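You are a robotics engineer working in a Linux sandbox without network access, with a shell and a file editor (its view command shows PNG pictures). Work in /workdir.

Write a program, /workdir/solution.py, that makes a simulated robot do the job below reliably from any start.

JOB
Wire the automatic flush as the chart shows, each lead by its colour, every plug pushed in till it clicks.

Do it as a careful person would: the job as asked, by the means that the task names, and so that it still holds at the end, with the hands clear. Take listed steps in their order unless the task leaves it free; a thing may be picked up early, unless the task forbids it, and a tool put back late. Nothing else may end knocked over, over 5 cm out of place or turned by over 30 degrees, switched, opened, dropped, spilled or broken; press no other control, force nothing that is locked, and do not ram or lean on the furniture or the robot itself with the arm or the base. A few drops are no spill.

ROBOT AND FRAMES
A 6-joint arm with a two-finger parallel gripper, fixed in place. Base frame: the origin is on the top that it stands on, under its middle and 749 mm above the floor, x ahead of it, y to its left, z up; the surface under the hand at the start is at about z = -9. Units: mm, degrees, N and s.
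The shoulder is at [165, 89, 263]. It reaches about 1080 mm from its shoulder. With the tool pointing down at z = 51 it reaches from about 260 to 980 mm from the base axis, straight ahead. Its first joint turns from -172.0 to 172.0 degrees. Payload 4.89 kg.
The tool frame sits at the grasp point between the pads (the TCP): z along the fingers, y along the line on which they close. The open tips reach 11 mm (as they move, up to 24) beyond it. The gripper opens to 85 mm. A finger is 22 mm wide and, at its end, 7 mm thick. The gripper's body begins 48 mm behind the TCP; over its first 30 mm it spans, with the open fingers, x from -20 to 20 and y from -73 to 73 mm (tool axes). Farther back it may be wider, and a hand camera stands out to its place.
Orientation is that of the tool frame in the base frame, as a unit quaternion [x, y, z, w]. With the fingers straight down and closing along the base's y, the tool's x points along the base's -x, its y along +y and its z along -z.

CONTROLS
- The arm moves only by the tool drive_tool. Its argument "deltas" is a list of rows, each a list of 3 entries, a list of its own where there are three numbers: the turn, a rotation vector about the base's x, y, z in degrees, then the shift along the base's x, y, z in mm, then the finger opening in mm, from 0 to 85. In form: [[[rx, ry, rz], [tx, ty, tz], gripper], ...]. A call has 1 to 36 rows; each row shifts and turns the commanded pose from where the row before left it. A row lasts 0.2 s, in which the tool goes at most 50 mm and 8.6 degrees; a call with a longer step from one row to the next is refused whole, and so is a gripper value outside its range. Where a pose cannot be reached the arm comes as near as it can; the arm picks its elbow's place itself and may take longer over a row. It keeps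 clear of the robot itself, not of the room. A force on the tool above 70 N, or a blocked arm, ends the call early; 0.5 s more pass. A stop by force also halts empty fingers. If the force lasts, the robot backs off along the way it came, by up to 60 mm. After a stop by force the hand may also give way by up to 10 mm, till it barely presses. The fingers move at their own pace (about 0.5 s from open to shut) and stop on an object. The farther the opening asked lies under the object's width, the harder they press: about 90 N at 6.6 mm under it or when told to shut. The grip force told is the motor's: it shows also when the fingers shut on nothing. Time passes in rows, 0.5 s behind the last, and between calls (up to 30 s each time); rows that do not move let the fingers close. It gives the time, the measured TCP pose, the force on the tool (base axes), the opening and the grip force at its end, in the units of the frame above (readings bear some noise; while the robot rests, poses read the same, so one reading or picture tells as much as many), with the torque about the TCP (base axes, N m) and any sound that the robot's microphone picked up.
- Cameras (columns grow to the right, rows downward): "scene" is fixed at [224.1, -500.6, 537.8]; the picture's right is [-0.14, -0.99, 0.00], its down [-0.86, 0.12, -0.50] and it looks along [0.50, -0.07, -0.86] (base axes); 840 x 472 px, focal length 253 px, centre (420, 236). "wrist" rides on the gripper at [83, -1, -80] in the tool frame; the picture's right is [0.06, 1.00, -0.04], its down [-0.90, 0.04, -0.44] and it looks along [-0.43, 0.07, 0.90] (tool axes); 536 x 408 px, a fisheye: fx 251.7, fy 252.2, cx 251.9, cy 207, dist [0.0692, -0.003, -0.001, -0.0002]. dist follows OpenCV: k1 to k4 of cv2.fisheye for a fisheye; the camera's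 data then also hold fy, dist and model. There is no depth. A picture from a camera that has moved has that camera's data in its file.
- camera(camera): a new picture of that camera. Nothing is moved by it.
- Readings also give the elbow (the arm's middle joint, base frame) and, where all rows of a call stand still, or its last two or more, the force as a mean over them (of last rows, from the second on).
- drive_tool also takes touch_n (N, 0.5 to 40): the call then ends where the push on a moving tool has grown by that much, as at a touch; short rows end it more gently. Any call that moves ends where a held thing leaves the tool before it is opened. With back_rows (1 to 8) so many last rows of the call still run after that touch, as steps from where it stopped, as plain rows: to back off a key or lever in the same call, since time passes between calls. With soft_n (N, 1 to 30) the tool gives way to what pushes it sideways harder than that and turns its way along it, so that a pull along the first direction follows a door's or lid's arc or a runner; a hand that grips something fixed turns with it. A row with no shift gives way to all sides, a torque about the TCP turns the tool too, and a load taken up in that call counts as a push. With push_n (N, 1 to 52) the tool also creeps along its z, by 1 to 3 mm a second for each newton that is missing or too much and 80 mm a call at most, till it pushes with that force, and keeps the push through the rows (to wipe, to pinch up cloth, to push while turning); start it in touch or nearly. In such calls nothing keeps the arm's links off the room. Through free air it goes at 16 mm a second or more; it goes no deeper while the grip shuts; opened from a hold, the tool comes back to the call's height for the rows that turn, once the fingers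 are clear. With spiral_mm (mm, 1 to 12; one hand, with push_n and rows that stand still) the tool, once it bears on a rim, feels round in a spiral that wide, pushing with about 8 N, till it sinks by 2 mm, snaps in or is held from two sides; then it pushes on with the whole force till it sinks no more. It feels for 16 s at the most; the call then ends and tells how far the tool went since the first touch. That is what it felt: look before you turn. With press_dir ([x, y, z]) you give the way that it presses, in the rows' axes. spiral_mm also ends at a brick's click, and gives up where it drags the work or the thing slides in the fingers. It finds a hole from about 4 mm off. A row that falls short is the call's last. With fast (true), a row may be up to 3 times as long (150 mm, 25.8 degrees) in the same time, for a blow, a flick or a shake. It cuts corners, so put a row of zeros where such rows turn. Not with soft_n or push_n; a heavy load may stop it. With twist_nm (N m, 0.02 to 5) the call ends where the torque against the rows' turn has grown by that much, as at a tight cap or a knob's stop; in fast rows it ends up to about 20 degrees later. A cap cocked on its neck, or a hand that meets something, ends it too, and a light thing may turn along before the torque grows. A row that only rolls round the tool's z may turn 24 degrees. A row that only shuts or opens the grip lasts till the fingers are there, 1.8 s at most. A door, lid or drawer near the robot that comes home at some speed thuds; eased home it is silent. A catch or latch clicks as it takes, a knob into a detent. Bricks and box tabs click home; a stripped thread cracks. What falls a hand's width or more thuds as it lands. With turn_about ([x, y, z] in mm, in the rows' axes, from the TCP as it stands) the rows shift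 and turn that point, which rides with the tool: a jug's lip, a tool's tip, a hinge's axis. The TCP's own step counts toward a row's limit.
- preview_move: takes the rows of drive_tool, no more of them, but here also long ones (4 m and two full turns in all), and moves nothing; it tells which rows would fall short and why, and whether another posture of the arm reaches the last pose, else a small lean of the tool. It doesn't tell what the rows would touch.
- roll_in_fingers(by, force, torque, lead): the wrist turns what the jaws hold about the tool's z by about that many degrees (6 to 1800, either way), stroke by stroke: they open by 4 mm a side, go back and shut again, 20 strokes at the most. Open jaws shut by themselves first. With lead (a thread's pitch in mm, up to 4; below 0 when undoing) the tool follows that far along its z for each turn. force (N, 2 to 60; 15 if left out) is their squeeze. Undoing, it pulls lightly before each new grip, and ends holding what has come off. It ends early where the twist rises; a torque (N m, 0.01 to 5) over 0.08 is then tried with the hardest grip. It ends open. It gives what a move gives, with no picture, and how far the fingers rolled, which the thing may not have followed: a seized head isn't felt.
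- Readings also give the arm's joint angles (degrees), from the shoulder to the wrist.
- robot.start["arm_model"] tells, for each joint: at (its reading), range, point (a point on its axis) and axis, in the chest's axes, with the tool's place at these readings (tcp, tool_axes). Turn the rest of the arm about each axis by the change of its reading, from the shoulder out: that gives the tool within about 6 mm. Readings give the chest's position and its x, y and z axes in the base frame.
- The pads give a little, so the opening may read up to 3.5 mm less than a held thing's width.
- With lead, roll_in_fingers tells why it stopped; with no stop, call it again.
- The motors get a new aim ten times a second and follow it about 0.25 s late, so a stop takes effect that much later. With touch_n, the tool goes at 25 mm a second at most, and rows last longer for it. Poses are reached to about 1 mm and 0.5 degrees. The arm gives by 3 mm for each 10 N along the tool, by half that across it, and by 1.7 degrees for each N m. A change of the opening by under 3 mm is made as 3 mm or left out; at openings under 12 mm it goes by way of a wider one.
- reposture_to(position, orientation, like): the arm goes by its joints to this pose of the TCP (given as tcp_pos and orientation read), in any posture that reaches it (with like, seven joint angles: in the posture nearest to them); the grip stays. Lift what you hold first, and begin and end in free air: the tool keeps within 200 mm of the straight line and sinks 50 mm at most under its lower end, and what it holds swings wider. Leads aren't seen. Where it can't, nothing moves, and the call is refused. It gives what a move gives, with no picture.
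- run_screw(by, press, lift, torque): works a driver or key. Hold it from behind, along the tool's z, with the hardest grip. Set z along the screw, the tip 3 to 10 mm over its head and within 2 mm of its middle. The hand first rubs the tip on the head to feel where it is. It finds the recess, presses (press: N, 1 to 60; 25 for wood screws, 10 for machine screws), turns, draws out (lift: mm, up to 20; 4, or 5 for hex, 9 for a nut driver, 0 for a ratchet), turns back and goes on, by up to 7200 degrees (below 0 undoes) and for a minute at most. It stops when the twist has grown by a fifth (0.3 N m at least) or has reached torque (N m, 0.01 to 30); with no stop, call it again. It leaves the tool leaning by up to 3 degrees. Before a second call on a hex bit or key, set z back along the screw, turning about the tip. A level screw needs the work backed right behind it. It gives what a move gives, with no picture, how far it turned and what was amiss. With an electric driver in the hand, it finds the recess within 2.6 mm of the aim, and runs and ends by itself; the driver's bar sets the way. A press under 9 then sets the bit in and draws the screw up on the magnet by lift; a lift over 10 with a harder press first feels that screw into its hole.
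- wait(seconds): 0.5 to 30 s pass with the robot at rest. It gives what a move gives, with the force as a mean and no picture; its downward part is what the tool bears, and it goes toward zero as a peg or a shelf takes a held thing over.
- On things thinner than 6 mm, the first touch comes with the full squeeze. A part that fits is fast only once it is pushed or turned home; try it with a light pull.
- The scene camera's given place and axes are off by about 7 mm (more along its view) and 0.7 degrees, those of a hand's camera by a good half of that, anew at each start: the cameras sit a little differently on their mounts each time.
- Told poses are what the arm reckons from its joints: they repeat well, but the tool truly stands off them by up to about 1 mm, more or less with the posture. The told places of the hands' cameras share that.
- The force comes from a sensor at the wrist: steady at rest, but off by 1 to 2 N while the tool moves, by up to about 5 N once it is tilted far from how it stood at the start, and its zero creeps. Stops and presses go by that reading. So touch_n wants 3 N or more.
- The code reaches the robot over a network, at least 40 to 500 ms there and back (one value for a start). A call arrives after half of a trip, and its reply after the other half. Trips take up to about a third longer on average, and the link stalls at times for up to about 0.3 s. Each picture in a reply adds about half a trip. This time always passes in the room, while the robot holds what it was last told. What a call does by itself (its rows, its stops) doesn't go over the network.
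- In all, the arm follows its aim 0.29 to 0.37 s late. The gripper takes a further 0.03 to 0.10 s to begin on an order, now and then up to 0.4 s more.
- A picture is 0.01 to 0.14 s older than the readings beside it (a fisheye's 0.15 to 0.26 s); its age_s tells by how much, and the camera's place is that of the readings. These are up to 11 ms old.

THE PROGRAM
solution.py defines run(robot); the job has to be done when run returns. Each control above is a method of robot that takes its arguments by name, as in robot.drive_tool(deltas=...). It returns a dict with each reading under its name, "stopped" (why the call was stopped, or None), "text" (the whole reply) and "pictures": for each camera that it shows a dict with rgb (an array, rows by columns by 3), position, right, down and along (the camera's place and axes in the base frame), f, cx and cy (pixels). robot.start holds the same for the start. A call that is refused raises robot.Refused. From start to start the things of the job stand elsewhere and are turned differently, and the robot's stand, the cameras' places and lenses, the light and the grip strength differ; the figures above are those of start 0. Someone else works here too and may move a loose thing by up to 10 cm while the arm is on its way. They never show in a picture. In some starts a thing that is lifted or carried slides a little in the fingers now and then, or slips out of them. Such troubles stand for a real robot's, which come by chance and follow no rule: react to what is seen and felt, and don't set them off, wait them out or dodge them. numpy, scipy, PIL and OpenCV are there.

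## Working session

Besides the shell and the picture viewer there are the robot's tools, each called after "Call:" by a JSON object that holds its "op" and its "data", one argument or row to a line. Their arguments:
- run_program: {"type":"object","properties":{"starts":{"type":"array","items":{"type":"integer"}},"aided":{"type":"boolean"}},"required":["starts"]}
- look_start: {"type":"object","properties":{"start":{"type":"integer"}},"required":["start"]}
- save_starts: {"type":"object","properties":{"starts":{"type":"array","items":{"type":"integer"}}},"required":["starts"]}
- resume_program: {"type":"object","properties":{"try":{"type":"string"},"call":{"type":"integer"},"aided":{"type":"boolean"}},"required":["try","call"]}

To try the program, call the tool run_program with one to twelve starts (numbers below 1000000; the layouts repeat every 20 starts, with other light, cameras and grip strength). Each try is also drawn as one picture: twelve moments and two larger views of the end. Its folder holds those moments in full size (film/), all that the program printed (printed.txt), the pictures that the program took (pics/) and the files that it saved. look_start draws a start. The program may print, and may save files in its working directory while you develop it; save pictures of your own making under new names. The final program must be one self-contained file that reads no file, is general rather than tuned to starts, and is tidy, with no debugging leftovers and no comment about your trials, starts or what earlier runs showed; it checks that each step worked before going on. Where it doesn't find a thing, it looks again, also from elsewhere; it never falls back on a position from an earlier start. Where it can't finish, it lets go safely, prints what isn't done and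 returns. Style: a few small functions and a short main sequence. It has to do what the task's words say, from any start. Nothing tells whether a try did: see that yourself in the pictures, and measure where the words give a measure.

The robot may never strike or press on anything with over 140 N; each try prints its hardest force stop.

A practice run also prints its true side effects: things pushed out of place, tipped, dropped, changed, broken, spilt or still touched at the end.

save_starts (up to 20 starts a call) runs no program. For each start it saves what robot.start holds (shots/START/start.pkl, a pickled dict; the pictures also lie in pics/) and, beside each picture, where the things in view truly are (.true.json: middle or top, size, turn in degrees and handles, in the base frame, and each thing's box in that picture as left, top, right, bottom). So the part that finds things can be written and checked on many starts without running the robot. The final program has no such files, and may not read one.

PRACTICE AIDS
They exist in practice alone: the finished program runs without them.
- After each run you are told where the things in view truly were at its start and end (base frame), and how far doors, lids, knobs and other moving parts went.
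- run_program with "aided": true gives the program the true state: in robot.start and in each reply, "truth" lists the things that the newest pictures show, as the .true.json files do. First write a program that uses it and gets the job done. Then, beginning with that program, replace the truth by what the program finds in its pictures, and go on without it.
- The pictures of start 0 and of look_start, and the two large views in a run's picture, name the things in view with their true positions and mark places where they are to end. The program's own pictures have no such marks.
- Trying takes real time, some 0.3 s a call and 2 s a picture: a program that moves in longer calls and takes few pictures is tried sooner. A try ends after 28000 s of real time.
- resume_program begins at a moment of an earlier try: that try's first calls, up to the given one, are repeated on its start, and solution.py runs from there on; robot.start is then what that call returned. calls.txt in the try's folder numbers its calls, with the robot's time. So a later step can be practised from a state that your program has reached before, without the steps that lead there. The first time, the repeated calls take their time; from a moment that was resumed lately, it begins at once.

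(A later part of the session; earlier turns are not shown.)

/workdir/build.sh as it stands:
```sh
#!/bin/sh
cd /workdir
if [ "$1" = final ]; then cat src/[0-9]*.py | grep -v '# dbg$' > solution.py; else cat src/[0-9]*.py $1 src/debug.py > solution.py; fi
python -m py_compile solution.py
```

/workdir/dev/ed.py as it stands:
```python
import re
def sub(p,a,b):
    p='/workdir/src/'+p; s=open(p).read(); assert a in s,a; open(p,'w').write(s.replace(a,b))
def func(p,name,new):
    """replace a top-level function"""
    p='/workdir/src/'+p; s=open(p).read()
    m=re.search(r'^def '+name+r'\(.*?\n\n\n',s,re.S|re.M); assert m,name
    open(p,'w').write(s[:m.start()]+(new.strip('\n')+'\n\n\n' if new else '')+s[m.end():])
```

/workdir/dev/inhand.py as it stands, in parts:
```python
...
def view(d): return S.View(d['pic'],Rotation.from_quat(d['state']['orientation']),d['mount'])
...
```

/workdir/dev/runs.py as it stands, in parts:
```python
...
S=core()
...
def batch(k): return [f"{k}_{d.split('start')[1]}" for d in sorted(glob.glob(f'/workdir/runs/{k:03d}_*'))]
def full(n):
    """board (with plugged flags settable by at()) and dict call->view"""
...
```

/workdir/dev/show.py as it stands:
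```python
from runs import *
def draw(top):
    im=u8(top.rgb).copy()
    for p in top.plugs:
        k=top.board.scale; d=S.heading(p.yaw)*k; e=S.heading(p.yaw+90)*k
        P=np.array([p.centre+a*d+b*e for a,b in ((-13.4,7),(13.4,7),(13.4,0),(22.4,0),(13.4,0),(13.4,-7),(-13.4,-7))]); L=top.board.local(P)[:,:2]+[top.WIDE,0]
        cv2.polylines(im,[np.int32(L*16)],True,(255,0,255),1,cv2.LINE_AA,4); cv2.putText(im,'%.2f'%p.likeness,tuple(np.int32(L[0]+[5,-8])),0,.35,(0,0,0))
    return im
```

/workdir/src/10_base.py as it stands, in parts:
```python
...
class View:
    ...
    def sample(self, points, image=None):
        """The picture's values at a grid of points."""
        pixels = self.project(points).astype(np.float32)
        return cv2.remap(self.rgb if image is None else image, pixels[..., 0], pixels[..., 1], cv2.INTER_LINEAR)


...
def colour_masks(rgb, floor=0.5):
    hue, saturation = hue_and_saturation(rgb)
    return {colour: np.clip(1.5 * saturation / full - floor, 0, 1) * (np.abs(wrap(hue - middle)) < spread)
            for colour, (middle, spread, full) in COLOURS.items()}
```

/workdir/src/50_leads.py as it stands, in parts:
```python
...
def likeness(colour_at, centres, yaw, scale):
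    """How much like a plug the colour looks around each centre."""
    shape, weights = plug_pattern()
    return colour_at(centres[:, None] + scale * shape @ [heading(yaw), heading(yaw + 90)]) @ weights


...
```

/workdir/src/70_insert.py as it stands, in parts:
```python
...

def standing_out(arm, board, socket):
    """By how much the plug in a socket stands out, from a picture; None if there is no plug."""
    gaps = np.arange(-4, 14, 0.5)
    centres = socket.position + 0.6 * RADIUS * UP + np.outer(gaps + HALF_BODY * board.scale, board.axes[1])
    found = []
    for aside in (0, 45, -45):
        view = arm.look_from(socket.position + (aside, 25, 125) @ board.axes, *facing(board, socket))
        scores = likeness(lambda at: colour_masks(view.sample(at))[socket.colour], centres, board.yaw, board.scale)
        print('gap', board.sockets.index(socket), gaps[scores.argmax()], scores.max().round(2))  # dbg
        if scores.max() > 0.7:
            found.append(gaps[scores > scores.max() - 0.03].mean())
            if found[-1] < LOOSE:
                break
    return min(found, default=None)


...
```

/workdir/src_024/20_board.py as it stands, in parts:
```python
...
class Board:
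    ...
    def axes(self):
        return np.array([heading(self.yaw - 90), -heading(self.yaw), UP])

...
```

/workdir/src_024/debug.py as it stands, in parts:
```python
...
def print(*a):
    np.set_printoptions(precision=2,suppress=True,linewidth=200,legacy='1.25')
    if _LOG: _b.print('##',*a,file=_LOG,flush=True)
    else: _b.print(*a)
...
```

View /workdir/pics/a.jpg

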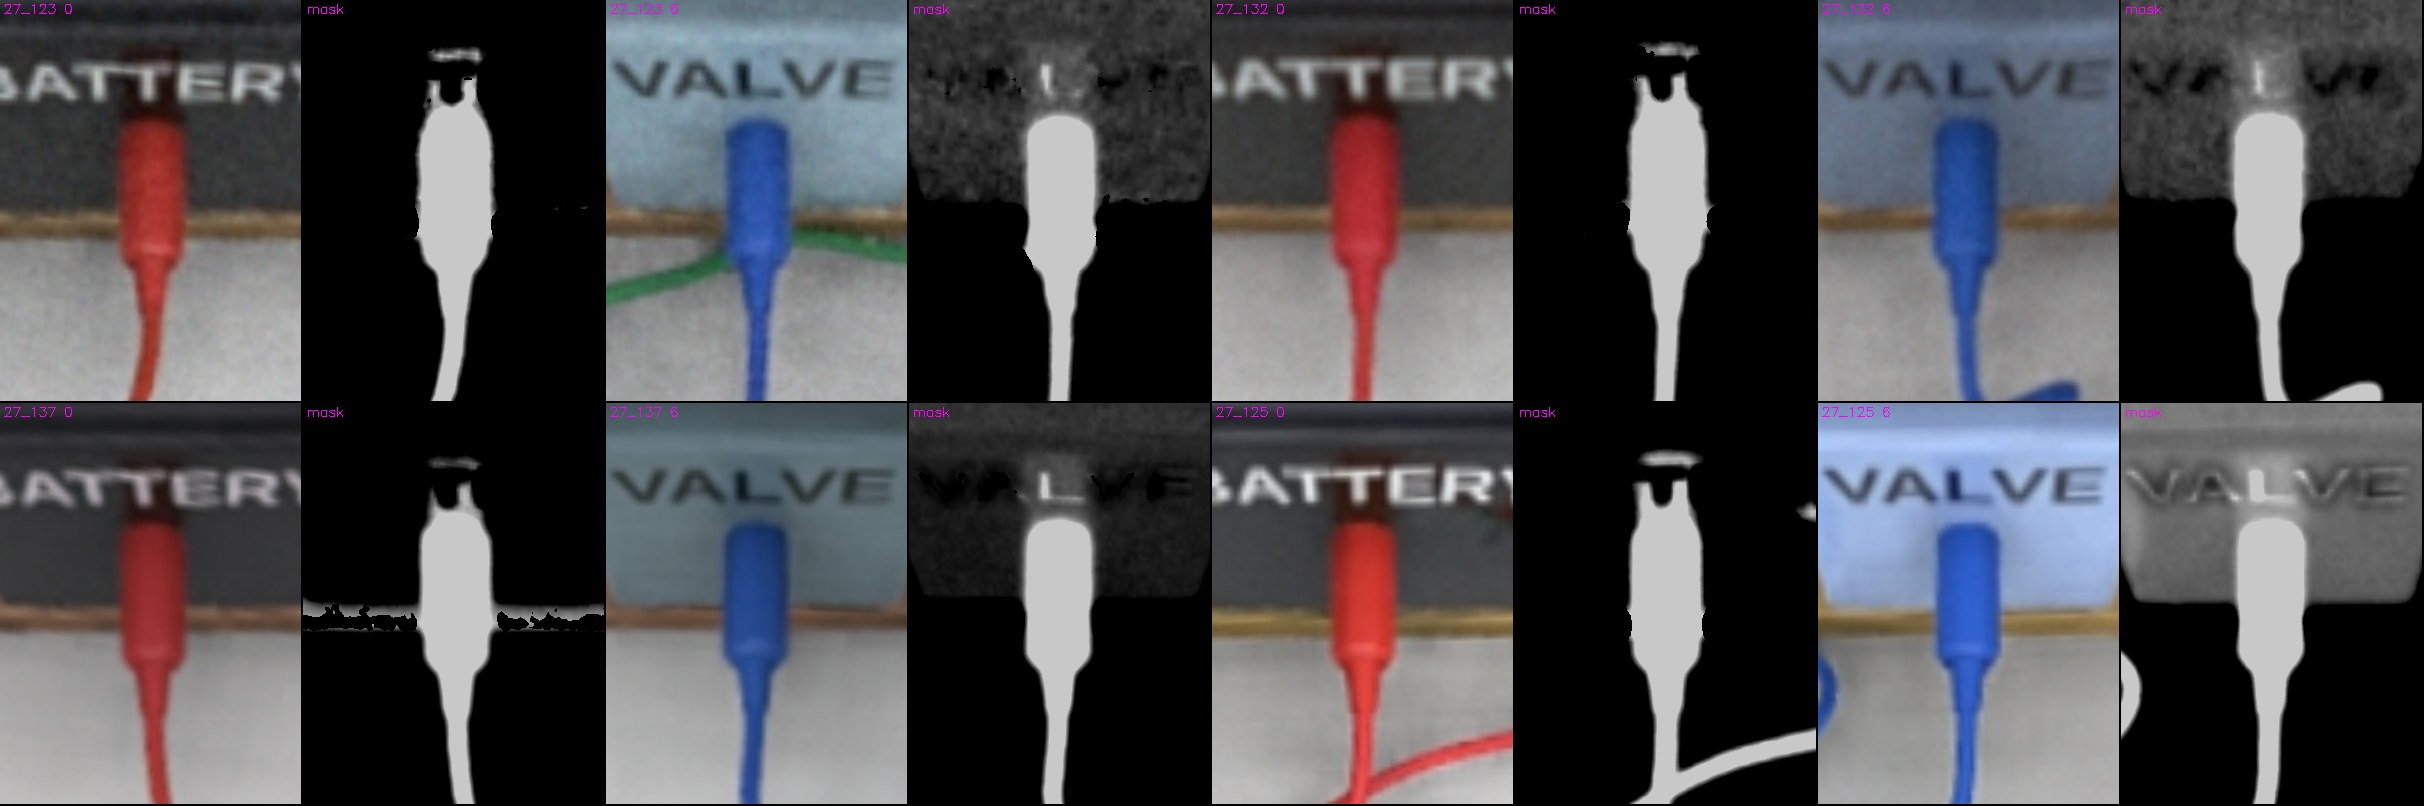

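```bash
cd /workdir/dev && python - <<'E'
from ed import *
sub('70_insert.py','''def standing_out(arm, board, socket):''','''def vivid(rgb, colour):
    """A colour's mask without its dull parts, such as a plug's mirror image in a case."""
    mask = colour_masks(rgb)[colour]
    chroma = mask * np.ptp(rgb, axis=2)
    return mask * (chroma > 0.4 * np.percentile(chroma, 90))


def standing_out(arm, board, socket):''')
sub('70_insert.py','lambda at: colour_masks(view.sample(at))[socket.colour]','lambda at: vivid(view.sample(at), socket.colour)')
E
cat > t26.py <<'E'
from show import *
gaps=np.arange(-4,14,.5)
for k in (22,23,24,27):
  for n in batch(k):
    try: b,V=full(n)
    except Exception as e: continue
    line=''
    for c,v in V.items():
        if 'standing_out' not in v.rec['who']: continue
        tcp=np.array(v.rec['state']['tcp_pos'])
        i=min(range(8),key=lambda i: abs((b.sockets[i].position-tcp)@b.axes[0])); s=b.sockets[i]
        centres=s.position+.6*7*S.UP+np.outer(gaps+13*b.scale,b.axes[1])
        sc=S.likeness(lambda at:S.vivid(v.sample(at),s.colour),centres,b.yaw,b.scale)
        line+=f' {i}:{gaps[sc>sc.max()-.03].mean():.1f}/{sc.max():.2f}'
    print(n,line[:200])
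E
python t26.py
```

```text
23_61  0:-1.0/1.25 1:0.0/1.32 2:-0.2/1.30 3:-0.2/1.26 4:-0.2/1.24 5:0.0/1.24 6:-1.8/1.17 7:-0.2/1.26
23_62  0:-2.0/1.31 1:-0.2/1.30 2:-0.5/1.26 3:-0.2/1.27 4:-0.5/1.26 5:-0.5/1.26 6:-0.8/1.32 7:0.0/1.26
23_64  0:-1.0/1.27 1:-0.2/1.28 2:-0.5/1.32 3:-0.5/1.27 4:-0.2/1.24 5:-0.5/1.26 6:-1.5/1.27 7:0.8/1.24
23_65  0:-0.8/1.31 1:-0.5/1.30 2:0.0/1.31 3:0.2/1.28 4:0.0/1.21 5:0.0/1.26 6:-1.5/1.31 7:-0.5/1.20
23_68  0:-1.0/1.30 1:0.0/1.31 2:-0.2/1.32 3:-0.2/1.30 4:0.0/1.26 5:-0.5/1.26 6:-1.0/1.26 7:0.2/1.25
23_72  0:-1.5/1.27 1:0.2/1.27 2:-0.2/1.28 3:-0.2/1.25 4:0.8/1.26 5:-0.2/1.24 6:-0.5/1.29 7:0.0/1.15
23_74  0:-1.0/1.32 1:-0.2/1.29 2:-0.5/1.27 3:-0.2/1.26 4:-0.2/1.23 5:-0.2/1.28 6:-1.6/1.16 7:0.0/1.24
23_76  0:-0.5/1.31 1:-1.2/1.09 2:-0.8/1.15 3:-0.5/1.27 4:0.0/1.27 5:-0.2/1.23 6:-0.7/1.12 7:0.0/1.20
23_77  0:-0.8/1.32 1:-0.5/1.25 2:0.0/1.31 3:0.0/1.27 4:0.2/1.23 5:-0.2/1.21 6:-1.2/1.18 7:0.2/1.22
23_78  0:-2.2/1.25 1:-0.5/1.28 2:-0.2/1.22 3:0.0/1.27 4:0.2/1.24 5:0.0/1.26 6:-1.2/1.30 7:-0.2/1.05
24_100  0:-1.0/1.27 1:-0.2/1.25 2:0.2/1.23 3:0.5/1.26 4:0.0/1.21 5:-0.2/1.22 6:-1.5/1.31 7:0.5/1.21
24_103 
24_106  0:-1.8/1.28 1:0.0/1.27 2:0.0/1.31 3:0.5/1.26 4:-0.5/1.21 5:-0.5/1.27 6:-1.8/1.21 7:-0.2/1.25
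24_107  0:-1.8/1.27 1:-0.2/1.28 2:-0.5/1.24 3:0.2/1.32 4:0.0/1.23 5:-0.2/1.29 6:-1.2/1.01 7:-0.2/1.23
24_109  0:-1.2/1.26 1:-0.5/1.28 2:-0.2/1.32 3:-0.2/1.25 4:0.0/1.22 5:0.0/1.21 6:-2.2/1.28 7:0.0/1.11
24_110  0:-1.2/1.27 1:-0.8/1.29 2:-0.2/1.33 3:0.2/1.29 4:0.0/1.22 5:0.0/1.26 6:-1.5/1.29 7:-0.5/1.20
24_111 
24_113  0:-1.0/1.27 1:-0.5/1.27 2:0.0/1.26 3:-0.2/1.28 4:-0.8/1.23 5:-0.8/1.27 6:-1.2/1.31 7:0.5/1.25
24_115  0:-2.0/1.30 1:-1.0/1.11 2:0.0/1.12 3:-0.2/1.28 4:0.0/1.18 5:-0.2/1.26 6:-1.0/1.30 7:-0.2/1.23
24_119  0:-1.8/1.32 1:0.0/1.30 2:-0.5/1.27 3:-0.2/1.26 4:0.0/1.24 5:-0.2/1.29 6:-1.8/1.29 7:0.5/1.12
27_121  0:-1.5/1.30 1:0.2/1.29 2:0.2/1.28 3:0.0/1.25 4:0.5/1.23 5:-0.5/1.24 6:-2.0/1.28 7:0.2/1.22
27_122  0:-0.8/1.30 1:0.0/1.31 2:-0.5/1.27 3:0.0/1.27 4:0.0/1.23 5:-0.2/1.23 6:-1.0/1.17 7:-0.5/1.23
27_123  0:-0.2/1.29 1:0.0/1.26 2:0.5/1.29 3:0.2/1.25 4:0.2/1.24 5:0.2/1.19 6:-0.8/1.28 7:0.0/1.22
27_124  0:-3.0/1.23 1:-0.2/1.30 2:0.0/1.30 3:-0.2/1.26 4:-0.5/1.22 5:-0.2/1.27 6:-1.0/1.31 7:-0.5/1.22
27_125  0:-0.5/1.28 1:-0.8/1.22 2:0.2/1.29 3:0.0/1.25 4:0.0/1.24 5:0.0/1.23 6:-1.2/1.18 7:0.0/1.17
27_128  0:-1.5/1.25 1:-0.5/1.26 2:-0.2/1.26 3:0.0/1.27 4:0.0/1.22 5:-0.2/1.23 6:-1.8/1.28 7:-0.5/1.23
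27_131  0:-1.5/1.27 1:-0.5/1.31 2:0.0/1.30 3:0.0/1.26 4:-0.2/1.25 5:-0.5/1.28 6:-1.5/1.31 7:0.5/1.24
27_132  0:-1.5/1.27 1:-0.2/1.26 2:-0.2/1.29 3:0.0/1.26 4:-0.2/1.22 5:0.8/1.29 6:-1.2/1.26 7:-0.8/1.07
27_134  0:-1.0/1.26 1:-0.8/1.24 2:-0.2/1.32 3:-0.2/1.27 4:0.5/1.20 5:-0.5/1.23 6:-1.2/1.26 7:-0.2/1.23
27_136  0:-1.2/1.32 1:0.0/1.18 2:0.0/1.21 3:0.0/1.26 4:0.5/1.25 5:-0.2/1.22 6:-1.0/1.26 7:0.2/1.23
27_137  0:-0.5/1.26 1:-0.2/1.25 2:0.0/1.28 3:0.0/1.26 4:-0.2/1.22 5:0.2/1.27 6:-0.8/1.28 7:-0.2/1.22
27_138  0:-0.8/1.32 1:0.0/1.28 2:0.5/1.30 3:0.2/1.26 4:0.0/1.23 5:0.2/1.24 6:-0.2/1.28 7:0.2/1.22
```

```bash
cd /workdir/dev && sed -i 's/chroma > 0.4 \* np/chroma > 0.5 * np/' ../src/70_insert.py && python t26.py | tail -14; cd .. && ./build.sh
```

```text
24_115  0:-1.5/1.25 1:-0.8/1.06 2:0.0/1.12 3:-0.5/1.26 4:0.0/1.15 5:-0.2/1.23 6:-1.0/1.26 7:0.0/1.21
24_119  0:-1.0/1.26 1:0.2/1.29 2:-0.2/1.23 3:-0.2/1.23 4:0.2/1.22 5:0.0/1.22 6:-1.0/1.25 7:0.8/1.12
27_121  0:-1.0/1.28 1:0.2/1.27 2:0.5/1.28 3:0.0/1.23 4:0.5/1.22 5:-0.8/1.21 6:-1.5/1.25 7:0.2/1.21
27_122  0:-0.5/1.28 1:0.0/1.28 2:0.0/1.23 3:0.5/1.24 4:0.0/1.23 5:-0.2/1.22 6:-1.5/1.30 7:-0.2/1.19
27_123  0:0.0/1.28 1:0.2/1.25 2:0.5/1.28 3:0.5/1.24 4:0.2/1.22 5:0.2/1.17 6:-0.5/1.27 7:0.2/1.21
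27_124  0:-2.0/1.24 1:0.0/1.25 2:0.2/1.25 3:-0.2/1.24 4:0.0/1.21 5:0.0/1.24 6:-0.5/1.26 7:0.0/1.21
27_125  0:0.2/1.28 1:-0.2/1.18 2:0.5/1.28 3:0.0/1.24 4:0.0/1.21 5:0.0/1.23 6:-1.2/1.29 7:0.0/1.15
27_128  0:-0.8/1.25 1:-0.2/1.26 2:0.0/1.25 3:0.0/1.25 4:0.0/1.21 5:0.0/1.20 6:-1.5/1.25 7:-0.5/1.22
27_131  0:-1.0/1.26 1:0.0/1.24 2:0.2/1.25 3:0.0/1.24 4:0.0/1.22 5:0.0/1.25 6:-1.0/1.26 7:0.2/1.22
27_132  0:-0.5/1.27 1:0.2/1.25 2:0.0/1.26 3:0.2/1.24 4:0.0/1.19 5:0.5/1.21 6:-0.8/1.22 7:-0.5/1.07
27_134  0:-0.5/1.27 1:-0.5/1.21 2:0.0/1.24 3:0.0/1.24 4:0.5/1.20 5:0.0/1.21 6:-1.0/1.23 7:-0.2/1.22
27_136  0:-1.0/1.25 1:0.0/1.16 2:0.2/1.19 3:0.0/1.24 4:0.5/1.23 5:0.0/1.22 6:-1.0/1.24 7:0.0/1.23
27_137  0:-0.2/1.26 1:0.0/1.23 2:0.2/1.27 3:0.0/1.26 4:-0.2/1.21 5:0.0/1.24 6:-0.2/1.26 7:-0.2/1.18
27_138  0:-0.2/1.28 1:0.0/1.25 2:0.8/1.30 3:0.5/1.26 4:0.2/1.20 5:0.2/1.22 6:0.0/1.25 7:0.2/1.18
```

Call:
{"op": "run_program", "data": {
  "starts": [140,143,146,147,149,150,153,155,159,163,169,179]
}}

```text
start 140: the program ran to its end; ended at 818 s after 399 calls; force stops 0; side effects: none; picture: runs/028_start140/film.png
truly, at the start (base frame, mm): yellow lead middle [426.0, -259.0, -6.0]; yellow plug middle [571.0, -253.0, -2.0], turned -98.0 degrees; yellow plug middle [563.0, -305.0, -2.0], turned 81.0 degrees; red lead middle [839.0, -68.0, -6.0]; red plug middle [723.0, -91.0, -2.0], turned -71.0 degrees; red plug middle [693.0, -143.0, -2.0], turned -58.0 degrees; green lead middle [831.0, -187.0, -6.0]; green plug middle [673.0, -179.0, -2.0], turned -82.0 degrees; green plug middle [720.0, -279.0, -2.0], turned -86.0 degrees; blue lead middle [306.0, -193.0, -5.0]; blue plug middle [431.0, -158.0, -2.0], turned -126.0 degrees; blue plug middle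 [455.0, -257.0, -2.0], turned 92.0 degrees; wiring chart middle [517.0, -591.0, 115.0], turned 179.0 degrees
truly, at the end (base frame, mm): yellow lead middle [640.0, -251.0, 12.0]; yellow plug middle [612.0, -368.0, 40.0], turned -175.0 degrees; yellow plug middle [746.0, -358.0, 40.0], turned -64.0 degrees; red lead middle [723.0, -247.0, 15.0]; red plug middle [566.0, -372.0, 40.0], turned 176.0 degrees; red plug middle [896.0, -348.0, 40.0], turned 178.0 degrees; green lead middle [339.0, -315.0, 26.0]; green plug middle [189.0, -399.0, 40.0], turned -179.0 degrees; green plug middle [518.0, -375.0, 40.0], turned 8.0 degrees; blue lead middle [353.0, -325.0, 15.0]; blue plug middle [338.0, -388.0, 40.0], turned -177.0 degrees; blue plug middle [472.0, -379.0, 40.0], turned -169.0 degrees; carton of fuses middle [21.0, -574.0, 13.0], turned -126.0 degrees; wiring chart middle [517.0, -591.0, 115.0], turned 179.0 degrees

start 143: the program ran to its end; ended at 906 s after 423 calls; force stops 0; side effects: none; picture: runs/028_start143/film.png
truly, at the start (base frame, mm): yellow lead middle [81.0, -628.0, 1.0]; yellow plug middle [141.0, -500.0, 5.0], turned -64.0 degrees; yellow plug middle [244.0, -602.0, 5.0], turned -93.0 degrees; red lead middle [93.0, -315.0, 1.0]; red plug middle [71.0, -467.0, 5.0], turned 23.0 degrees; red plug middle [124.0, -441.0, 5.0], turned -14.0 degrees; green lead middle [336.0, -314.0, 1.0]; green plug middle [311.0, -391.0, 5.0], turned 1.0 degrees; green plug middle [296.0, -484.0, 5.0], turned 132.0 degrees; blue lead middle [295.0, -775.0, 1.0]; blue plug middle [256.0, -636.0, 5.0], turned -158.0 degrees; blue plug middle [351.0, -634.0, 5.0], turned -10.0 degrees
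truly, at the end (base frame, mm): yellow lead middle [235.0, -400.0, 19.0]; yellow plug middle [377.0, -338.0, 47.0], turned -91.0 degrees; yellow plug middle [364.0, -473.0, 47.0], turned -83.0 degrees; red lead middle [268.0, -336.0, 21.0]; red plug middle [360.0, -519.0, 47.0], turned 98.0 degrees; red plug middle [392.0, -189.0, 48.0], turned -84.0 degrees; green lead middle [269.0, -722.0, 20.0]; green plug middle [355.0, -565.0, 47.0], turned 86.0 degrees; green plug middle [321.0, -895.0, 47.0], turned 84.0 degrees; blue lead middle [296.0, -688.0, 18.0]; blue plug middle [336.0, -746.0, 48.0], turned -102.0 degrees; blue plug middle [350.0, -611.0, 47.0], turned 84.0 degrees; carton of fuses middle [464.0, -1081.0, 20.0], turned -111.0 degrees

start 146: the program ran to its end; ended at 1050 s after 475 calls; force stops 0; side effects: none; picture: runs/028_start146/film.png
truly, at the start (base frame, mm): yellow lead middle [235.0, -647.0, 3.0]; yellow plug middle [198.0, -479.0, 6.0], turned 3.0 degrees; yellow plug middle [306.0, -536.0, 6.0], turned -14.0 degrees; red lead middle [226.0, -285.0, 2.0]; red plug middle [153.0, -399.0, 6.0], turned -39.0 degrees; red plug middle [231.0, -442.0, 6.0], turned -180.0 degrees; green lead middle [311.0, -300.0, 2.0]; green plug middle [264.0, -449.0, 6.0], turned -3.0 degrees; green plug middle [331.0, -434.0, 6.0], turned -15.0 degrees; blue lead middle [240.0, -809.0, 3.0]; blue plug middle [244.0, -665.0, 6.0], turned -164.0 degrees; blue plug middle [265.0, -677.0, 7.0], turned -56.0 degrees; wiring chart middle [608.0, -588.0, 131.0], turned -86.0 degrees
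truly, at the end (base frame, mm): yellow lead middle [248.0, -414.0, 22.0]; yellow plug middle [382.0, -316.0, 50.0], turned -87.0 degrees; yellow plug middle [376.0, -447.0, 50.0], turned -90.0 degrees; red lead middle [311.0, -304.0, 31.0]; red plug middle [388.0, -166.0, 50.0], turned 99.0 degrees; red plug middle [374.0, -496.0, 50.0], turned -94.0 degrees; green lead middle [316.0, -714.0, 25.0]; green plug middle [372.0, -545.0, 50.0], turned 120.0 degrees; green plug middle [358.0, -875.0, 51.0], turned -90.0 degrees; blue lead middle [240.0, -654.0, 21.0]; blue plug middle [365.0, -725.0, 50.0], turned -93.0 degrees; blue plug middle [370.0, -594.0, 50.0], turned 87.0 degrees; carton of fuses middle [582.0, -1034.0, 69.0], turned -21.0 degrees; wiring chart middle [608.0, -588.0, 131.0], turned -86.0 degrees

start 147: the program ran to its end; ended at 944 s after 392 calls; force stops 0; side effects: none; picture: runs/028_start147/film.png
truly, at the start (base frame, mm): yellow lead middle [188.0, -709.0, -6.0]; yellow plug middle [84.0, -614.0, -2.0], turned -127.0 degrees; yellow plug middle [183.0, -549.0, -2.0], turned 13.0 degrees; red lead middle [203.0, -328.0, -6.0]; red plug middle [130.0, -424.0, -2.0], turned -178.0 degrees; red plug middle [179.0, -488.0, -2.0], turned -44.0 degrees; green lead middle [271.0, -411.0, -5.0]; green plug middle [284.0, -487.0, -2.0], turned 36.0 degrees; green plug middle [250.0, -589.0, -2.0], turned -178.0 degrees; blue lead middle [209.0, -832.0, -5.0]; blue plug middle [258.0, -707.0, -2.0], turned -63.0 degrees; blue plug middle [346.0, -750.0, -2.0], turned -35.0 degrees
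truly, at the end (base frame, mm): yellow lead middle [352.0, -452.0, 31.0]; yellow plug middle [362.0, -339.0, 41.0], turned -91.0 degrees; yellow plug middle [361.0, -472.0, 41.0], turned 51.0 degrees; red lead middle [309.0, -337.0, 16.0]; red plug middle [365.0, -189.0, 41.0], turned -88.0 degrees; red plug middle [360.0, -520.0, 41.0], turned -98.0 degrees; green lead middle [242.0, -730.0, 20.0]; green plug middle [354.0, -899.0, 41.0], turned 90.0 degrees; green plug middle [359.0, -568.0, 41.0], turned 130.0 degrees; blue lead middle [238.0, -675.0, 26.0]; blue plug middle [357.0, -749.0, 41.0], turned -82.0 degrees; blue plug middle [358.0, -616.0, 40.0], turned -92.0 degrees; carton of fuses middle [549.0, -1019.0, 12.0], turned -128.0 degrees

start 149: the program ran to its end; ended at 895 s after 409 calls; force stops 0; side effects: none; picture: runs/028_start149/film.png
truly, at the start (base frame, mm): yellow lead middle [214.0, -603.0, 2.0]; yellow plug middle [191.0, -451.0, 7.0], turned 6.0 degrees; yellow plug middle [272.0, -472.0, 7.0], turned -16.0 degrees; red lead middle [110.0, -431.0, 2.0]; red plug middle [57.0, -575.0, 7.0], turned 152.0 degrees; red plug middle [112.0, -565.0, 7.0], turned -23.0 degrees; green lead middle [330.0, -395.0, 2.0]; green plug middle [295.0, -529.0, 7.0], turned 174.0 degrees; green plug middle [308.0, -541.0, 7.0], turned -17.0 degrees; blue lead middle [257.0, -779.0, 2.0]; blue plug middle [315.0, -642.0, 7.0], turned 140.0 degrees; blue plug middle [332.0, -676.0, 7.0], turned -172.0 degrees
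truly, at the end (base frame, mm): yellow lead middle [243.0, -417.0, 23.0]; yellow plug middle [361.0, -466.0, 50.0], turned -91.0 degrees; red lead middle [281.0, -324.0, 35.0]; red plug middle [359.0, -514.0, 50.0], turned -99.0 degrees; green lead middle [268.0, -725.0, 23.0]; green plug middle [358.0, -564.0, 50.0], turned 90.0 degrees; green plug middle [347.0, -894.0, 50.0], turned 89.0 degrees; blue lead middle [230.0, -665.0, 19.0]; blue plug middle [356.0, -612.0, 50.0], turned -112.0 degrees; blue plug middle [352.0, -744.0, 50.0], turned 155.0 degrees; carton of fuses middle [535.0, -1058.0, 73.0], turned -136.0 degrees

start 150: the program ran to its end; ended at 712 s after 354 calls; force stops 0; side effects: none; picture: runs/028_start150/film.png
truly, at the start (base frame, mm): yellow lead middle [56.0, -740.0, -2.0]; yellow plug middle [107.0, -609.0, 2.0], turned -27.0 degrees; yellow plug middle [153.0, -631.0, 2.0], turned -56.0 degrees; red lead middle [77.0, -307.0, -2.0]; red plug middle [120.0, -428.0, 2.0], turned -133.0 degrees; red plug middle [171.0, -432.0, 2.0], turned -148.0 degrees; green lead middle [261.0, -344.0, -2.0]; green plug middle [242.0, -488.0, 2.0], turned 3.0 degrees; green plug middle [293.0, -486.0, 2.0], turned -178.0 degrees; blue lead middle [269.0, -738.0, -2.0]; blue plug middle [204.0, -590.0, 2.0], turned -170.0 degrees; blue plug middle [326.0, -604.0, 2.0], turned -179.0 degrees
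truly, at the end (base frame, mm): yellow lead middle [250.0, -407.0, 17.0]; yellow plug middle [373.0, -473.0, 44.0], turned -83.0 degrees; yellow plug middle [377.0, -339.0, 44.0], turned 79.0 degrees; red lead middle [301.0, -328.0, 26.0]; red plug middle [382.0, -189.0, 45.0], turned -90.0 degrees; red plug middle [372.0, -520.0, 44.0], turned -92.0 degrees; green lead middle [252.0, -730.0, 18.0]; green plug middle [360.0, -898.0, 44.0], turned 87.0 degrees; green plug middle [370.0, -568.0, 44.0], turned -97.0 degrees; blue lead middle [229.0, -680.0, 17.0]; blue plug middle [369.0, -615.0, 44.0], turned -93.0 degrees; blue plug middle [365.0, -749.0, 44.0], turned -33.0 degrees; carton of fuses middle [547.0, -1063.0, 19.0], turned -128.0 degrees

start 153: the program ran to its end; ended at 999 s after 456 calls; force stops 0; side effects: none; picture: runs/028_start153/film.png
truly, at the start (base frame, mm): yellow lead middle [448.0, -267.0, -3.0]; yellow plug middle [550.0, -162.0, 1.0], turned -159.0 degrees; yellow plug middle [581.0, -204.0, 1.0], turned 125.0 degrees; red lead middle [744.0, -52.0, -4.0]; red plug middle [613.0, -118.0, 1.0], turned 117.0 degrees; red plug middle [627.0, -129.0, 1.0], turned 117.0 degrees; green lead middle [918.0, -303.0, -4.0]; green plug middle [792.0, -249.0, 1.0], turned 67.0 degrees; green plug middle [767.0, -329.0, 1.0], turned 87.0 degrees; blue lead middle [425.0, -222.0, -2.0]; blue plug middle [563.0, -277.0, 0.0], turned 60.0 degrees; blue plug middle [520.0, -321.0, 1.0], turned 75.0 degrees; wiring chart middle [503.0, -535.0, 119.0], turned -178.0 degrees
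truly, at the end (base frame, mm): yellow lead middle [642.0, -220.0, 26.0]; yellow plug middle [770.0, -324.0, 44.0], turned 0.0 degrees; yellow plug middle [639.0, -329.0, 44.0], turned -5.0 degrees; red lead middle [727.0, -231.0, 35.0]; red plug middle [591.0, -330.0, 45.0], turned -145.0 degrees; red plug middle [920.0, -318.0, 44.0], turned -176.0 degrees; green lead middle [360.0, -277.0, 28.0]; green plug middle [211.0, -345.0, 45.0], turned -174.0 degrees; green plug middle [541.0, -333.0, 44.0], turned 179.0 degrees; blue lead middle [477.0, -232.0, 32.0]; blue plug middle [492.0, -334.0, 44.0], turned 169.0 degrees; blue plug middle [361.0, -339.0, 44.0], turned 3.0 degrees; carton of fuses middle [84.0, -526.0, 16.0], turned -122.0 degrees; wiring chart middle [503.0, -535.0, 119.0], turned -178.0 degrees

start 155: the program ran to its end; ended at 884 s after 388 calls; force stops 0; side effects: none; picture: runs/028_start155/film.png
truly, at the start (base frame, mm): yellow lead middle [57.0, -671.0, -2.0]; yellow plug middle [112.0, -529.0, 2.0], turned -26.0 degrees; yellow plug middle [187.0, -603.0, 2.0], turned -61.0 degrees; red lead middle [178.0, -325.0, -2.0]; red plug middle [180.0, -474.0, 2.0], turned 0.0 degrees; red plug middle [121.0, -442.0, 1.0], turned -179.0 degrees; green lead middle [261.0, -375.0, -2.0]; green plug middle [247.0, -542.0, 2.0], turned 17.0 degrees; green plug middle [299.0, -481.0, 2.0], turned 170.0 degrees; blue lead middle [293.0, -785.0, -2.0]; blue plug middle [328.0, -665.0, 2.0], turned 172.0 degrees; blue plug middle [350.0, -643.0, 2.0], turned 4.0 degrees; wiring chart middle [607.0, -497.0, 127.0], turned -99.0 degrees; carton of cable ties middle [580.0, 15.0, 19.0], turned -176.0 degrees
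truly, at the end (base frame, mm): yellow lead middle [241.0, -362.0, 16.0]; yellow plug middle [382.0, -313.0, 43.0], turned -92.0 degrees; yellow plug middle [371.0, -448.0, 43.0], turned 77.0 degrees; red lead middle [326.0, -291.0, 28.0]; red plug middle [395.0, -163.0, 43.0], turned -95.0 degrees; red plug middle [367.0, -494.0, 43.0], turned -97.0 degrees; green lead middle [237.0, -691.0, 18.0]; green plug middle [335.0, -871.0, 43.0], turned 86.0 degrees; green plug middle [363.0, -540.0, 43.0], turned -100.0 degrees; blue lead middle [232.0, -661.0, 16.0]; blue plug middle [347.0, -721.0, 43.0], turned 84.0 degrees; blue plug middle [359.0, -586.0, 43.0], turned 82.0 degrees; carton of fuses middle [576.0, -1027.0, 19.0], turned -129.0 degrees

start 159: the program ran to its end; ended at 739 s after 352 calls; force stops 0; side effects: none; picture: runs/028_start159/film.png
truly, at the start (base frame, mm): yellow lead middle [205.0, -683.0, 0.0]; yellow plug middle [139.0, -557.0, 4.0], turned 33.0 degrees; yellow plug middle [189.0, -539.0, 4.0], turned -179.0 degrees; red lead middle [168.0, -319.0, 0.0]; red plug middle [102.0, -456.0, 4.0], turned 170.0 degrees; red plug middle [196.0, -464.0, 4.0], turned 167.0 degrees; green lead middle [309.0, -416.0, 0.0]; green plug middle [355.0, -573.0, 4.0], turned 33.0 degrees; green plug middle [362.0, -513.0, 4.0], turned -5.0 degrees; blue lead middle [312.0, -779.0, 0.0]; blue plug middle [289.0, -634.0, 4.0], turned -2.0 degrees; blue plug middle [336.0, -646.0, 4.0], turned -146.0 degrees; wiring chart middle [648.0, -439.0, 125.0], turned -90.0 degrees
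truly, at the end (base frame, mm): yellow lead middle [365.0, -376.0, 27.0]; yellow plug middle [391.0, -445.0, 46.0], turned -91.0 degrees; red lead middle [326.0, -301.0, 25.0]; red plug middle [390.0, -491.0, 46.0], turned -96.0 degrees; green lead middle [313.0, -702.0, 25.0]; green plug middle [390.0, -538.0, 46.0], turned 93.0 degrees; green plug middle [386.0, -869.0, 46.0], turned -83.0 degrees; blue lead middle [342.0, -678.0, 16.0]; blue plug middle [390.0, -584.0, 46.0], turned -109.0 degrees; blue plug middle [388.0, -720.0, 46.0], turned 86.0 degrees; carton of fuses middle [633.0, -1040.0, 21.0], turned -112.0 degrees

start 163: the program ran to its end; ended at 959 s after 419 calls; force stops 0; side effects: none; picture: runs/028_start163/film.png
truly, at the start (base frame, mm): yellow lead middle [81.0, -628.0, 1.0]; yellow plug middle [141.0, -499.0, 5.0], turned -63.0 degrees; yellow plug middle [244.0, -602.0, 5.0], turned -93.0 degrees; red lead middle [93.0, -314.0, 1.0]; red plug middle [72.0, -466.0, 5.0], turned 20.0 degrees; red plug middle [124.0, -442.0, 5.0], turned -12.0 degrees; green lead middle [336.0, -314.0, 1.0]; green plug middle [309.0, -396.0, 5.0], turned -6.0 degrees; green plug middle [295.0, -483.0, 5.0], turned 134.0 degrees; blue lead middle [295.0, -775.0, 1.0]; blue plug middle [257.0, -635.0, 5.0], turned -159.0 degrees; blue plug middle [351.0, -634.0, 5.0], turned -10.0 degrees; wiring chart middle [594.0, -476.0, 127.0], turned -87.0 degrees; carton of cable ties middle [607.0, -59.0, 20.0], turned -114.0 degrees
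truly, at the end (base frame, mm): yellow lead middle [234.0, -402.0, 18.0]; yellow plug middle [377.0, -338.0, 47.0], turned -87.0 degrees; yellow plug middle [364.0, -473.0, 47.0], turned -94.0 degrees; red lead middle [326.0, -335.0, 40.0]; red plug middle [360.0, -519.0, 47.0], turned 85.0 degrees; red plug middle [392.0, -189.0, 48.0], turned -79.0 degrees; green lead middle [278.0, -723.0, 22.0]; green plug middle [355.0, -565.0, 47.0], turned 86.0 degrees; green plug middle [322.0, -895.0, 47.0], turned 84.0 degrees; blue lead middle [314.0, -704.0, 18.0]; blue plug middle [336.0, -746.0, 47.0], turned -96.0 degrees; blue plug middle [350.0, -611.0, 47.0], turned 79.0 degrees; carton of fuses middle [464.0, -1081.0, 20.0], turned -111.0 degrees

start 169: the program ran to its end; ended at 965 s after 430 calls; force stops 0; side effects: none; picture: runs/028_start169/film.png
truly, at the start (base frame, mm): yellow lead middle [213.0, -604.0, 2.0]; yellow plug middle [191.0, -452.0, 7.0], turned 6.0 degrees; yellow plug middle [272.0, -473.0, 7.0], turned -19.0 degrees; red lead middle [110.0, -431.0, 2.0]; red plug middle [57.0, -575.0, 7.0], turned 153.0 degrees; red plug middle [112.0, -565.0, 7.0], turned -22.0 degrees; green lead middle [330.0, -395.0, 2.0]; green plug middle [294.0, -530.0, 7.0], turned 174.0 degrees; green plug middle [308.0, -541.0, 7.0], turned -16.0 degrees; blue lead middle [256.0, -779.0, 2.0]; blue plug middle [315.0, -642.0, 7.0], turned 140.0 degrees; blue plug middle [331.0, -676.0, 7.0], turned -172.0 degrees; carton of cable ties middle [597.0, -61.0, 22.0], turned -101.0 degrees
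truly, at the end (base frame, mm): yellow lead middle [237.0, -407.0, 22.0]; yellow plug middle [361.0, -466.0, 50.0], turned -90.0 degrees; yellow plug middle [365.0, -335.0, 50.0], turned 63.0 degrees; red lead middle [279.0, -325.0, 36.0]; red plug middle [370.0, -184.0, 50.0], turned -95.0 degrees; red plug middle [359.0, -515.0, 50.0], turned -93.0 degrees; green lead middle [277.0, -725.0, 23.0]; green plug middle [357.0, -564.0, 50.0], turned -176.0 degrees; green plug middle [347.0, -894.0, 50.0], turned -145.0 degrees; blue lead middle [298.0, -704.0, 29.0]; blue plug middle [356.0, -613.0, 50.0], turned -43.0 degrees; blue plug middle [352.0, -744.0, 50.0], turned 88.0 degrees; carton of fuses middle [534.0, -1058.0, 73.0], turned -145.0 degrees

start 179: the program ran to its end; ended at 909 s after 421 calls; force stops 0; side effects: none; picture: runs/028_start179/film.png
truly, at the start (base frame, mm): yellow lead middle [205.0, -683.0, 0.0]; yellow plug middle [139.0, -557.0, 4.0], turned -145.0 degrees; yellow plug middle [189.0, -539.0, 4.0], turned -180.0 degrees; red lead middle [168.0, -319.0, 0.0]; red plug middle [102.0, -456.0, 4.0], turned 171.0 degrees; red plug middle [197.0, -464.0, 4.0], turned 166.0 degrees; green lead middle [308.0, -417.0, 0.0]; green plug middle [355.0, -574.0, 4.0], turned 35.0 degrees; green plug middle [361.0, -512.0, 4.0], turned -4.0 degrees; blue lead middle [312.0, -779.0, 0.0]; blue plug middle [289.0, -634.0, 4.0], turned -1.0 degrees; blue plug middle [336.0, -646.0, 4.0], turned -144.0 degrees
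truly, at the end (base frame, mm): yellow lead middle [330.0, -360.0, 19.0]; yellow plug middle [392.0, -309.0, 47.0], turned -125.0 degrees; yellow plug middle [391.0, -445.0, 46.0], turned 96.0 degrees; red lead middle [325.0, -301.0, 22.0]; red plug middle [394.0, -159.0, 46.0], turned -76.0 degrees; red plug middle [391.0, -491.0, 46.0], turned -114.0 degrees; green lead middle [288.0, -700.0, 29.0]; green plug middle [390.0, -538.0, 46.0], turned -87.0 degrees; green plug middle [387.0, -870.0, 46.0], turned -96.0 degrees; blue lead middle [352.0, -689.0, 15.0]; blue plug middle [390.0, -584.0, 46.0], turned -92.0 degrees; blue plug middle [388.0, -719.0, 46.0], turned 81.0 degrees; carton of fuses middle [634.0, -1040.0, 21.0], turned -112.0 degrees
```

```bash
cd /workdir && python dev/sm.py -q 28 | grep -E "==|\[|miss|None|##| p[0-9]|14 0 False" | cut -c1-300
```

```text
== 28_140
277 blue -15 142 98 130 blue 0 0 False 40 e 40 to 5 [281 take 17.1  8: touch a] w1.2 x
326 blue 165 196 122 126 blue 0 0 False 40 e 40 to 6 w1.2 [333 lay_down 1.2  3: touch a] [339 let_go 70.8  1: touch a] x
399  0:-0.5/1.27 1:0.0/1.26 2:0.5/1.28 3:0.0/1.26 4:-0.5/1.15 5:0.0/1.21 6:-1.0/1.27 7:0.0/1.12 ## All eight plugs have clicked home.
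== 28_143
53 blue 91 8 84 117 blue 14 0 False 0 e 140 to 6 w26.0 w26.0 w26.0 x
153 blue 33 140 114 129 blue 0 0 True 0 e 0 to 6 w13.2 n-1.75 OK(48N 0.6,0.8 29.6>18.6 p7) 
318 red -76 233 -80 127 red 0 0 False 50 e 50 to 0 [322 take 17.1  9: touch a] w1.1 [327 lay_down 1.1  5: touch a] x
423  0:-1.0/1.29 1:0.5/1.25 2:0.0/1.27 3:0.5/1.25 4:0.5/1.2 5:0.0/1.22 6:-1.0/1.19 7:1.0/1.14 ## All eight plugs have clicked home.
== 28_146
53 green -83  59 -102 131 green 0 7 False 0 e 0 to 4 w14.1 [62 lay_down 14.1  4: touch a] x
128 red -70 159 -87 131 red 0 0 False 0 e 0 to 3 [132 take 23.1  9: touch a] w13.2 [137 lay_down 13.2  5: touch a] x
147 green -37 139 -87 121 green 0 0 False 0 e 13 to 4 w14.1 [155 lay_down 14.1  2: touch a] x
361 blue -30 214 106 132 blue 0 0 False 60 e 60 to 5 [365 take 17.2  9: touch a] w2.9 x
475  0:-1.0/1.26 1:0.0/1.25 2:0.0/1.26 3:0.5/1.29 4:0.0/1.21 5:0.0/1.23 6:-1.0/1.26 7:0.0/1.23 ## All eight plugs have clicked home.
== 28_147
142 blue -93 150 93 131 blue 0 0 False 0 e 0 to 5 w13.7 [152 lay_down 13.7  5: touch a] x
392  0:0.0/1.23 1:0.0/1.25 2:0.5/1.19 3:0.0/1.25 4:0.5/1.22 5:1.0/1.22 6:0.0/1.22 7:1.0/1.21 ## All eight plugs have clicked home.
== 28_149
72 green 4 63 -105 121 green 25 -7 False 40 e 40 to 4 [76 take 17.2  9: touch a] w1.5 x
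233 green -75 207 175 131 green 0 0 False 55 e 55 to 7 [237 take 17.2  9: touch a] w1.5 x
409  0:-1.0/1.23 1:0.0/1.23 2:0.0/1.27 3:0.0/1.24 4:0.0/1.22 5:0.0/1.23 6:-0.5/1.24 7:0.0/1.26 ## All eight plugs have clicked home.
== 28_150
354  0:-1.0/1.26 1:0.5/1.23 2:0.5/1.25 3:0.5/1.25 4:0.5/1.19 5:0.5/1.18 6:-1.0/1.27 7:0.5/1.11 ## All eight plugs have clicked home.
== 28_153
72 green -200  7 -90 121 green 14 0 False 0 e 140 to 4 w27.6 w27.6 w27.6 x
206 green -196 101 -111 127 green 0 0 False 0 e 7 to 4 [210 take 23.1  9: touch a] x
314 green -185 112 -27 129 green 0 0 True 0 e 0 to 4 w14.0 [321 carry 14.0  5: touch a] [329 let_go 69.9  3: touch a] x
456  0:-0.5/1.09 1:0.5/1.16 2:0.0/1.25 3:0.0/1.21 4:0.5/1.21 5:0.0/1.22 6:-1.0/1.26 7:0.5/1.2 ## All eight plugs have clicked home.
== 28_155
75 blue 126 17 66 126 blue 25 -7 False 45 e 45 to 6 [79 take 17.3  9: touch a] w1.9 x
388  0:-0.5/1.29 1:0.5/1.3 2:0.5/1.29 3:0.0/1.25 4:0.5/1.23 5:0.0/1.23 6:-0.5/1.26 7:0.5/1.25 ## All eight plugs have clicked home.
== 28_159
352  0:-1.0/1.27 1:0.0/1.23 2:0.0/1.24 3:0.5/1.21 4:0.5/1.23 5:0.0/1.21 6:-1.0/1.28 7:0.0/1.07 ## All eight plugs have clicked home.
== 28_163
56 blue 91 8 84 119 blue 14 0 False 0 e 140 to 6 w27.2 w26.0 w25.7 x
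140 blue 105 103 109 126 blue 0 0 False 0 e 13 to 5 w13.6 [149 lay_down 13.3  5: touch a] x
419  0:-1.0/1.28 1:0.0/1.26 2:0.0/1.26 3:0.0/1.25 4:0.5/1.23 5:0.5/1.24 6:-0.5/1.29 7:0.5/1.16 ## All eight plugs have clicked home.
== 28_169
75 green 3 63 -104 121 green 25 -7 False 40 e 40 to 4 [79 take 17.2  8: touch a] w2.4 x
430  0:-0.5/1.24 1:0.0/1.24 2:0.0/1.24 3:0.0/1.24 4:0.0/1.21 5:-0.5/1.22 6:-2.0/1.28 7:0.0/1.14 ## All eight plugs have clicked home.
== 28_179
92 green 59 47 -56 129 green 25 0 False 0 e 0 to 4 w13.7 [101 lay_down 13.7  4: touch a] x
305 green -71 169 -48 129 green 0 0 False 0 e 7 to 4 w13.2 [314 lay_down 13.2  5: touch a] x
421  0:-1.0/1.28 1:0.0/1.27 2:0.0/1.26 3:0.5/1.25 4:0.0/1.13 5:0.0/1.25 6:-1.5/1.27 7:0.0/1.17 ## All eight plugs have clicked home.
```

```bash
cd /workdir && mkdir -p src_028 && cp src/*.py src_028/ && ./build.sh final && wc -l solution.py && awk 'length>120' solution.py; grep -n -i -E "dbg|pickle|open\(|truth|start [0-9]|print\(" solution.py; python - <<'E'
import ast,re
s=open('/workdir/solution.py').read(); t=ast.parse(s)
names=[]
for n in ast.walk(t):
    if isinstance(n,(ast.FunctionDef,ast.ClassDef)): names.append(n.name)
    if isinstance(n,(ast.Import,ast.ImportFrom)): names+=[(a.asname or a.name) for a in n.names]
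for n in t.body:
    if isinstance(n,ast.Assign): names+=[x.id for x in ast.walk(n.targets[0]) if isinstance(x,ast.Name)]
print('unused',[n for n in names if len(re.findall(r'\b'+n+r'\b',s))<2])
print(sorted([(n.end_lineno-n.lineno+1,n.name) for n in ast.walk(t) if isinstance(n,ast.FunctionDef)])[-8:])
# unused locals
for f in ast.walk(t):
    if isinstance(f,ast.FunctionDef):
        st={x.id for x in ast.walk(f) if isinstance(x,ast.Name) and isinstance(x.ctx,ast.Store)}|{a.arg for a in f.args.args}
        ld={x.id for x in ast.walk(f) if isinstance(x,ast.Name) and isinstance(x.ctx,ast.Load)}
        u=st-ld-{'_'}
        if u: print(f.name,u)
E
tail -75 solution.py
```

```text
1024 solution.py
1018:        print("All eight plugs have clicked home.")
1020:        print("The wiring is not done:", reason)
unused ['run']
[(17, 'insert'), (17, 'lettering'), (18, 'overview'), (19, 'find_plugs'), (20, 'triangulate'), (22, 'chart_rows'), (22, 'find_sockets'), (24, 'push_home')]
            socket.plugged = clicked or withstood and (socket.plugged or gap < LOOSE)
            let_go(arm, board)
    arm.shift(UP * (300 - board.local(arm.position)[2]))


# ---------------------------------------------------------------- the job

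ROUNDS = 45


def next_plug(top, tried):
    """First a lead that is begun, then plugs that lie against the board, then the nearest that lies free."""
    def effort(plug):
        out = top.board.local(plug.centre)[1]
        grasp = firm_grasp(top, plug) or loose_grasp(top, plug, tried[plug.colour])
        hindrance = 1000 if not grasp else 0 if grasp.firm else grasp.effort / 2 + (80 if out > 70 else -220)
        return (out + hindrance - 500 * (plug.colour in begun(top.board))
                + 80 * len(tried[plug.colour]) + 150 * (plug.likeness < PLAIN))
    return min(top.plugs, key=effort)


def choose_grasp(arm, top, plug, tried):
    """Look closely at a plug and pick a grasp; a plug that isn't there at first is looked for anew."""
    near, seen = close_up(arm, top.board, plug)
    if not seen:
        return loose_grasp(top, plug, tried) if times_near(plug.centre, tried) else None
    firm = firm_grasp(near, seen) if times_near(seen.centre, tried) < 2 else None
    close, far = loose_grasp(near, seen, tried), loose_grasp(top, plug, tried)
    return firm or (far if not close or far and far.cord and far.effort + 60 < close.effort else close)


def handle_plug(arm, top, plug, tried):
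    """Plug one plug in, or else lay it where it is easier to take; True if it went in."""
    socket, grasp = choose_socket(top, plug), choose_grasp(arm, top, plug, tried)
    tried.append(grasp.tips if grasp else plug.centre)
    if not grasp:
        return False
    if take(arm, grasp):
        socket.plugged = grasp.firm and plug_in(arm, top.board, socket)
        if arm.holding and not socket.plugged:
            lay_down(arm, free_place(top, plug, grasp), (arm.angles[0], *grasp.angles[1:]), min(4 + 2 * len(tried), 12))
    let_go(arm, top.board)
    return socket.plugged


def wire(arm, board):
    """Go on until every socket holds a plug that has clicked and still looks home."""
    tried = defaultdict(list)
    for _ in range(ROUNDS):
        top = overview(arm, board, max(0, sum(map(len, tried.values())) - 5))
        if top.plugs:
            plug = next_plug(top, tried)
            if handle_plug(arm, top, plug, tried[plug.colour]):
                tried.clear()
        if not free_sockets(board) or not any(plug.likeness > PLAIN for plug in top.plugs):
            check_sockets(arm, board)
        if not free_sockets(board):
            return
    raise Stuck("these plugs are not in: " + ", ".join(socket.colour for socket in free_sockets(board)))


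def run(robot):
    arm, board = Arm(robot), None
    try:
        board = find_board(arm)
        read_chart(arm, board, find_sockets(arm, board))
        feel_table(arm, board)
        wire(arm, board)
        print("All eight plugs have clicked home.")
    except (Stuck, robot.Refused) as reason:
        print("The wiring is not done:", reason)
        if arm.holding:
            with suppress(Stuck, robot.Refused):
                lay_down(arm, board.point(board.local(arm.position)[0], 160, 26), (board.yaw, 0, 0))
                let_go(arm, board)
```

```bash
cd /workdir && sed -i 's/All eight plugs have clicked home\./All eight plugs are home./' src/80_main.py && ./build.sh final && md5sum solution.py
```

```text
55df91abb0192d130952bb05cb79bca7  solution.py
```

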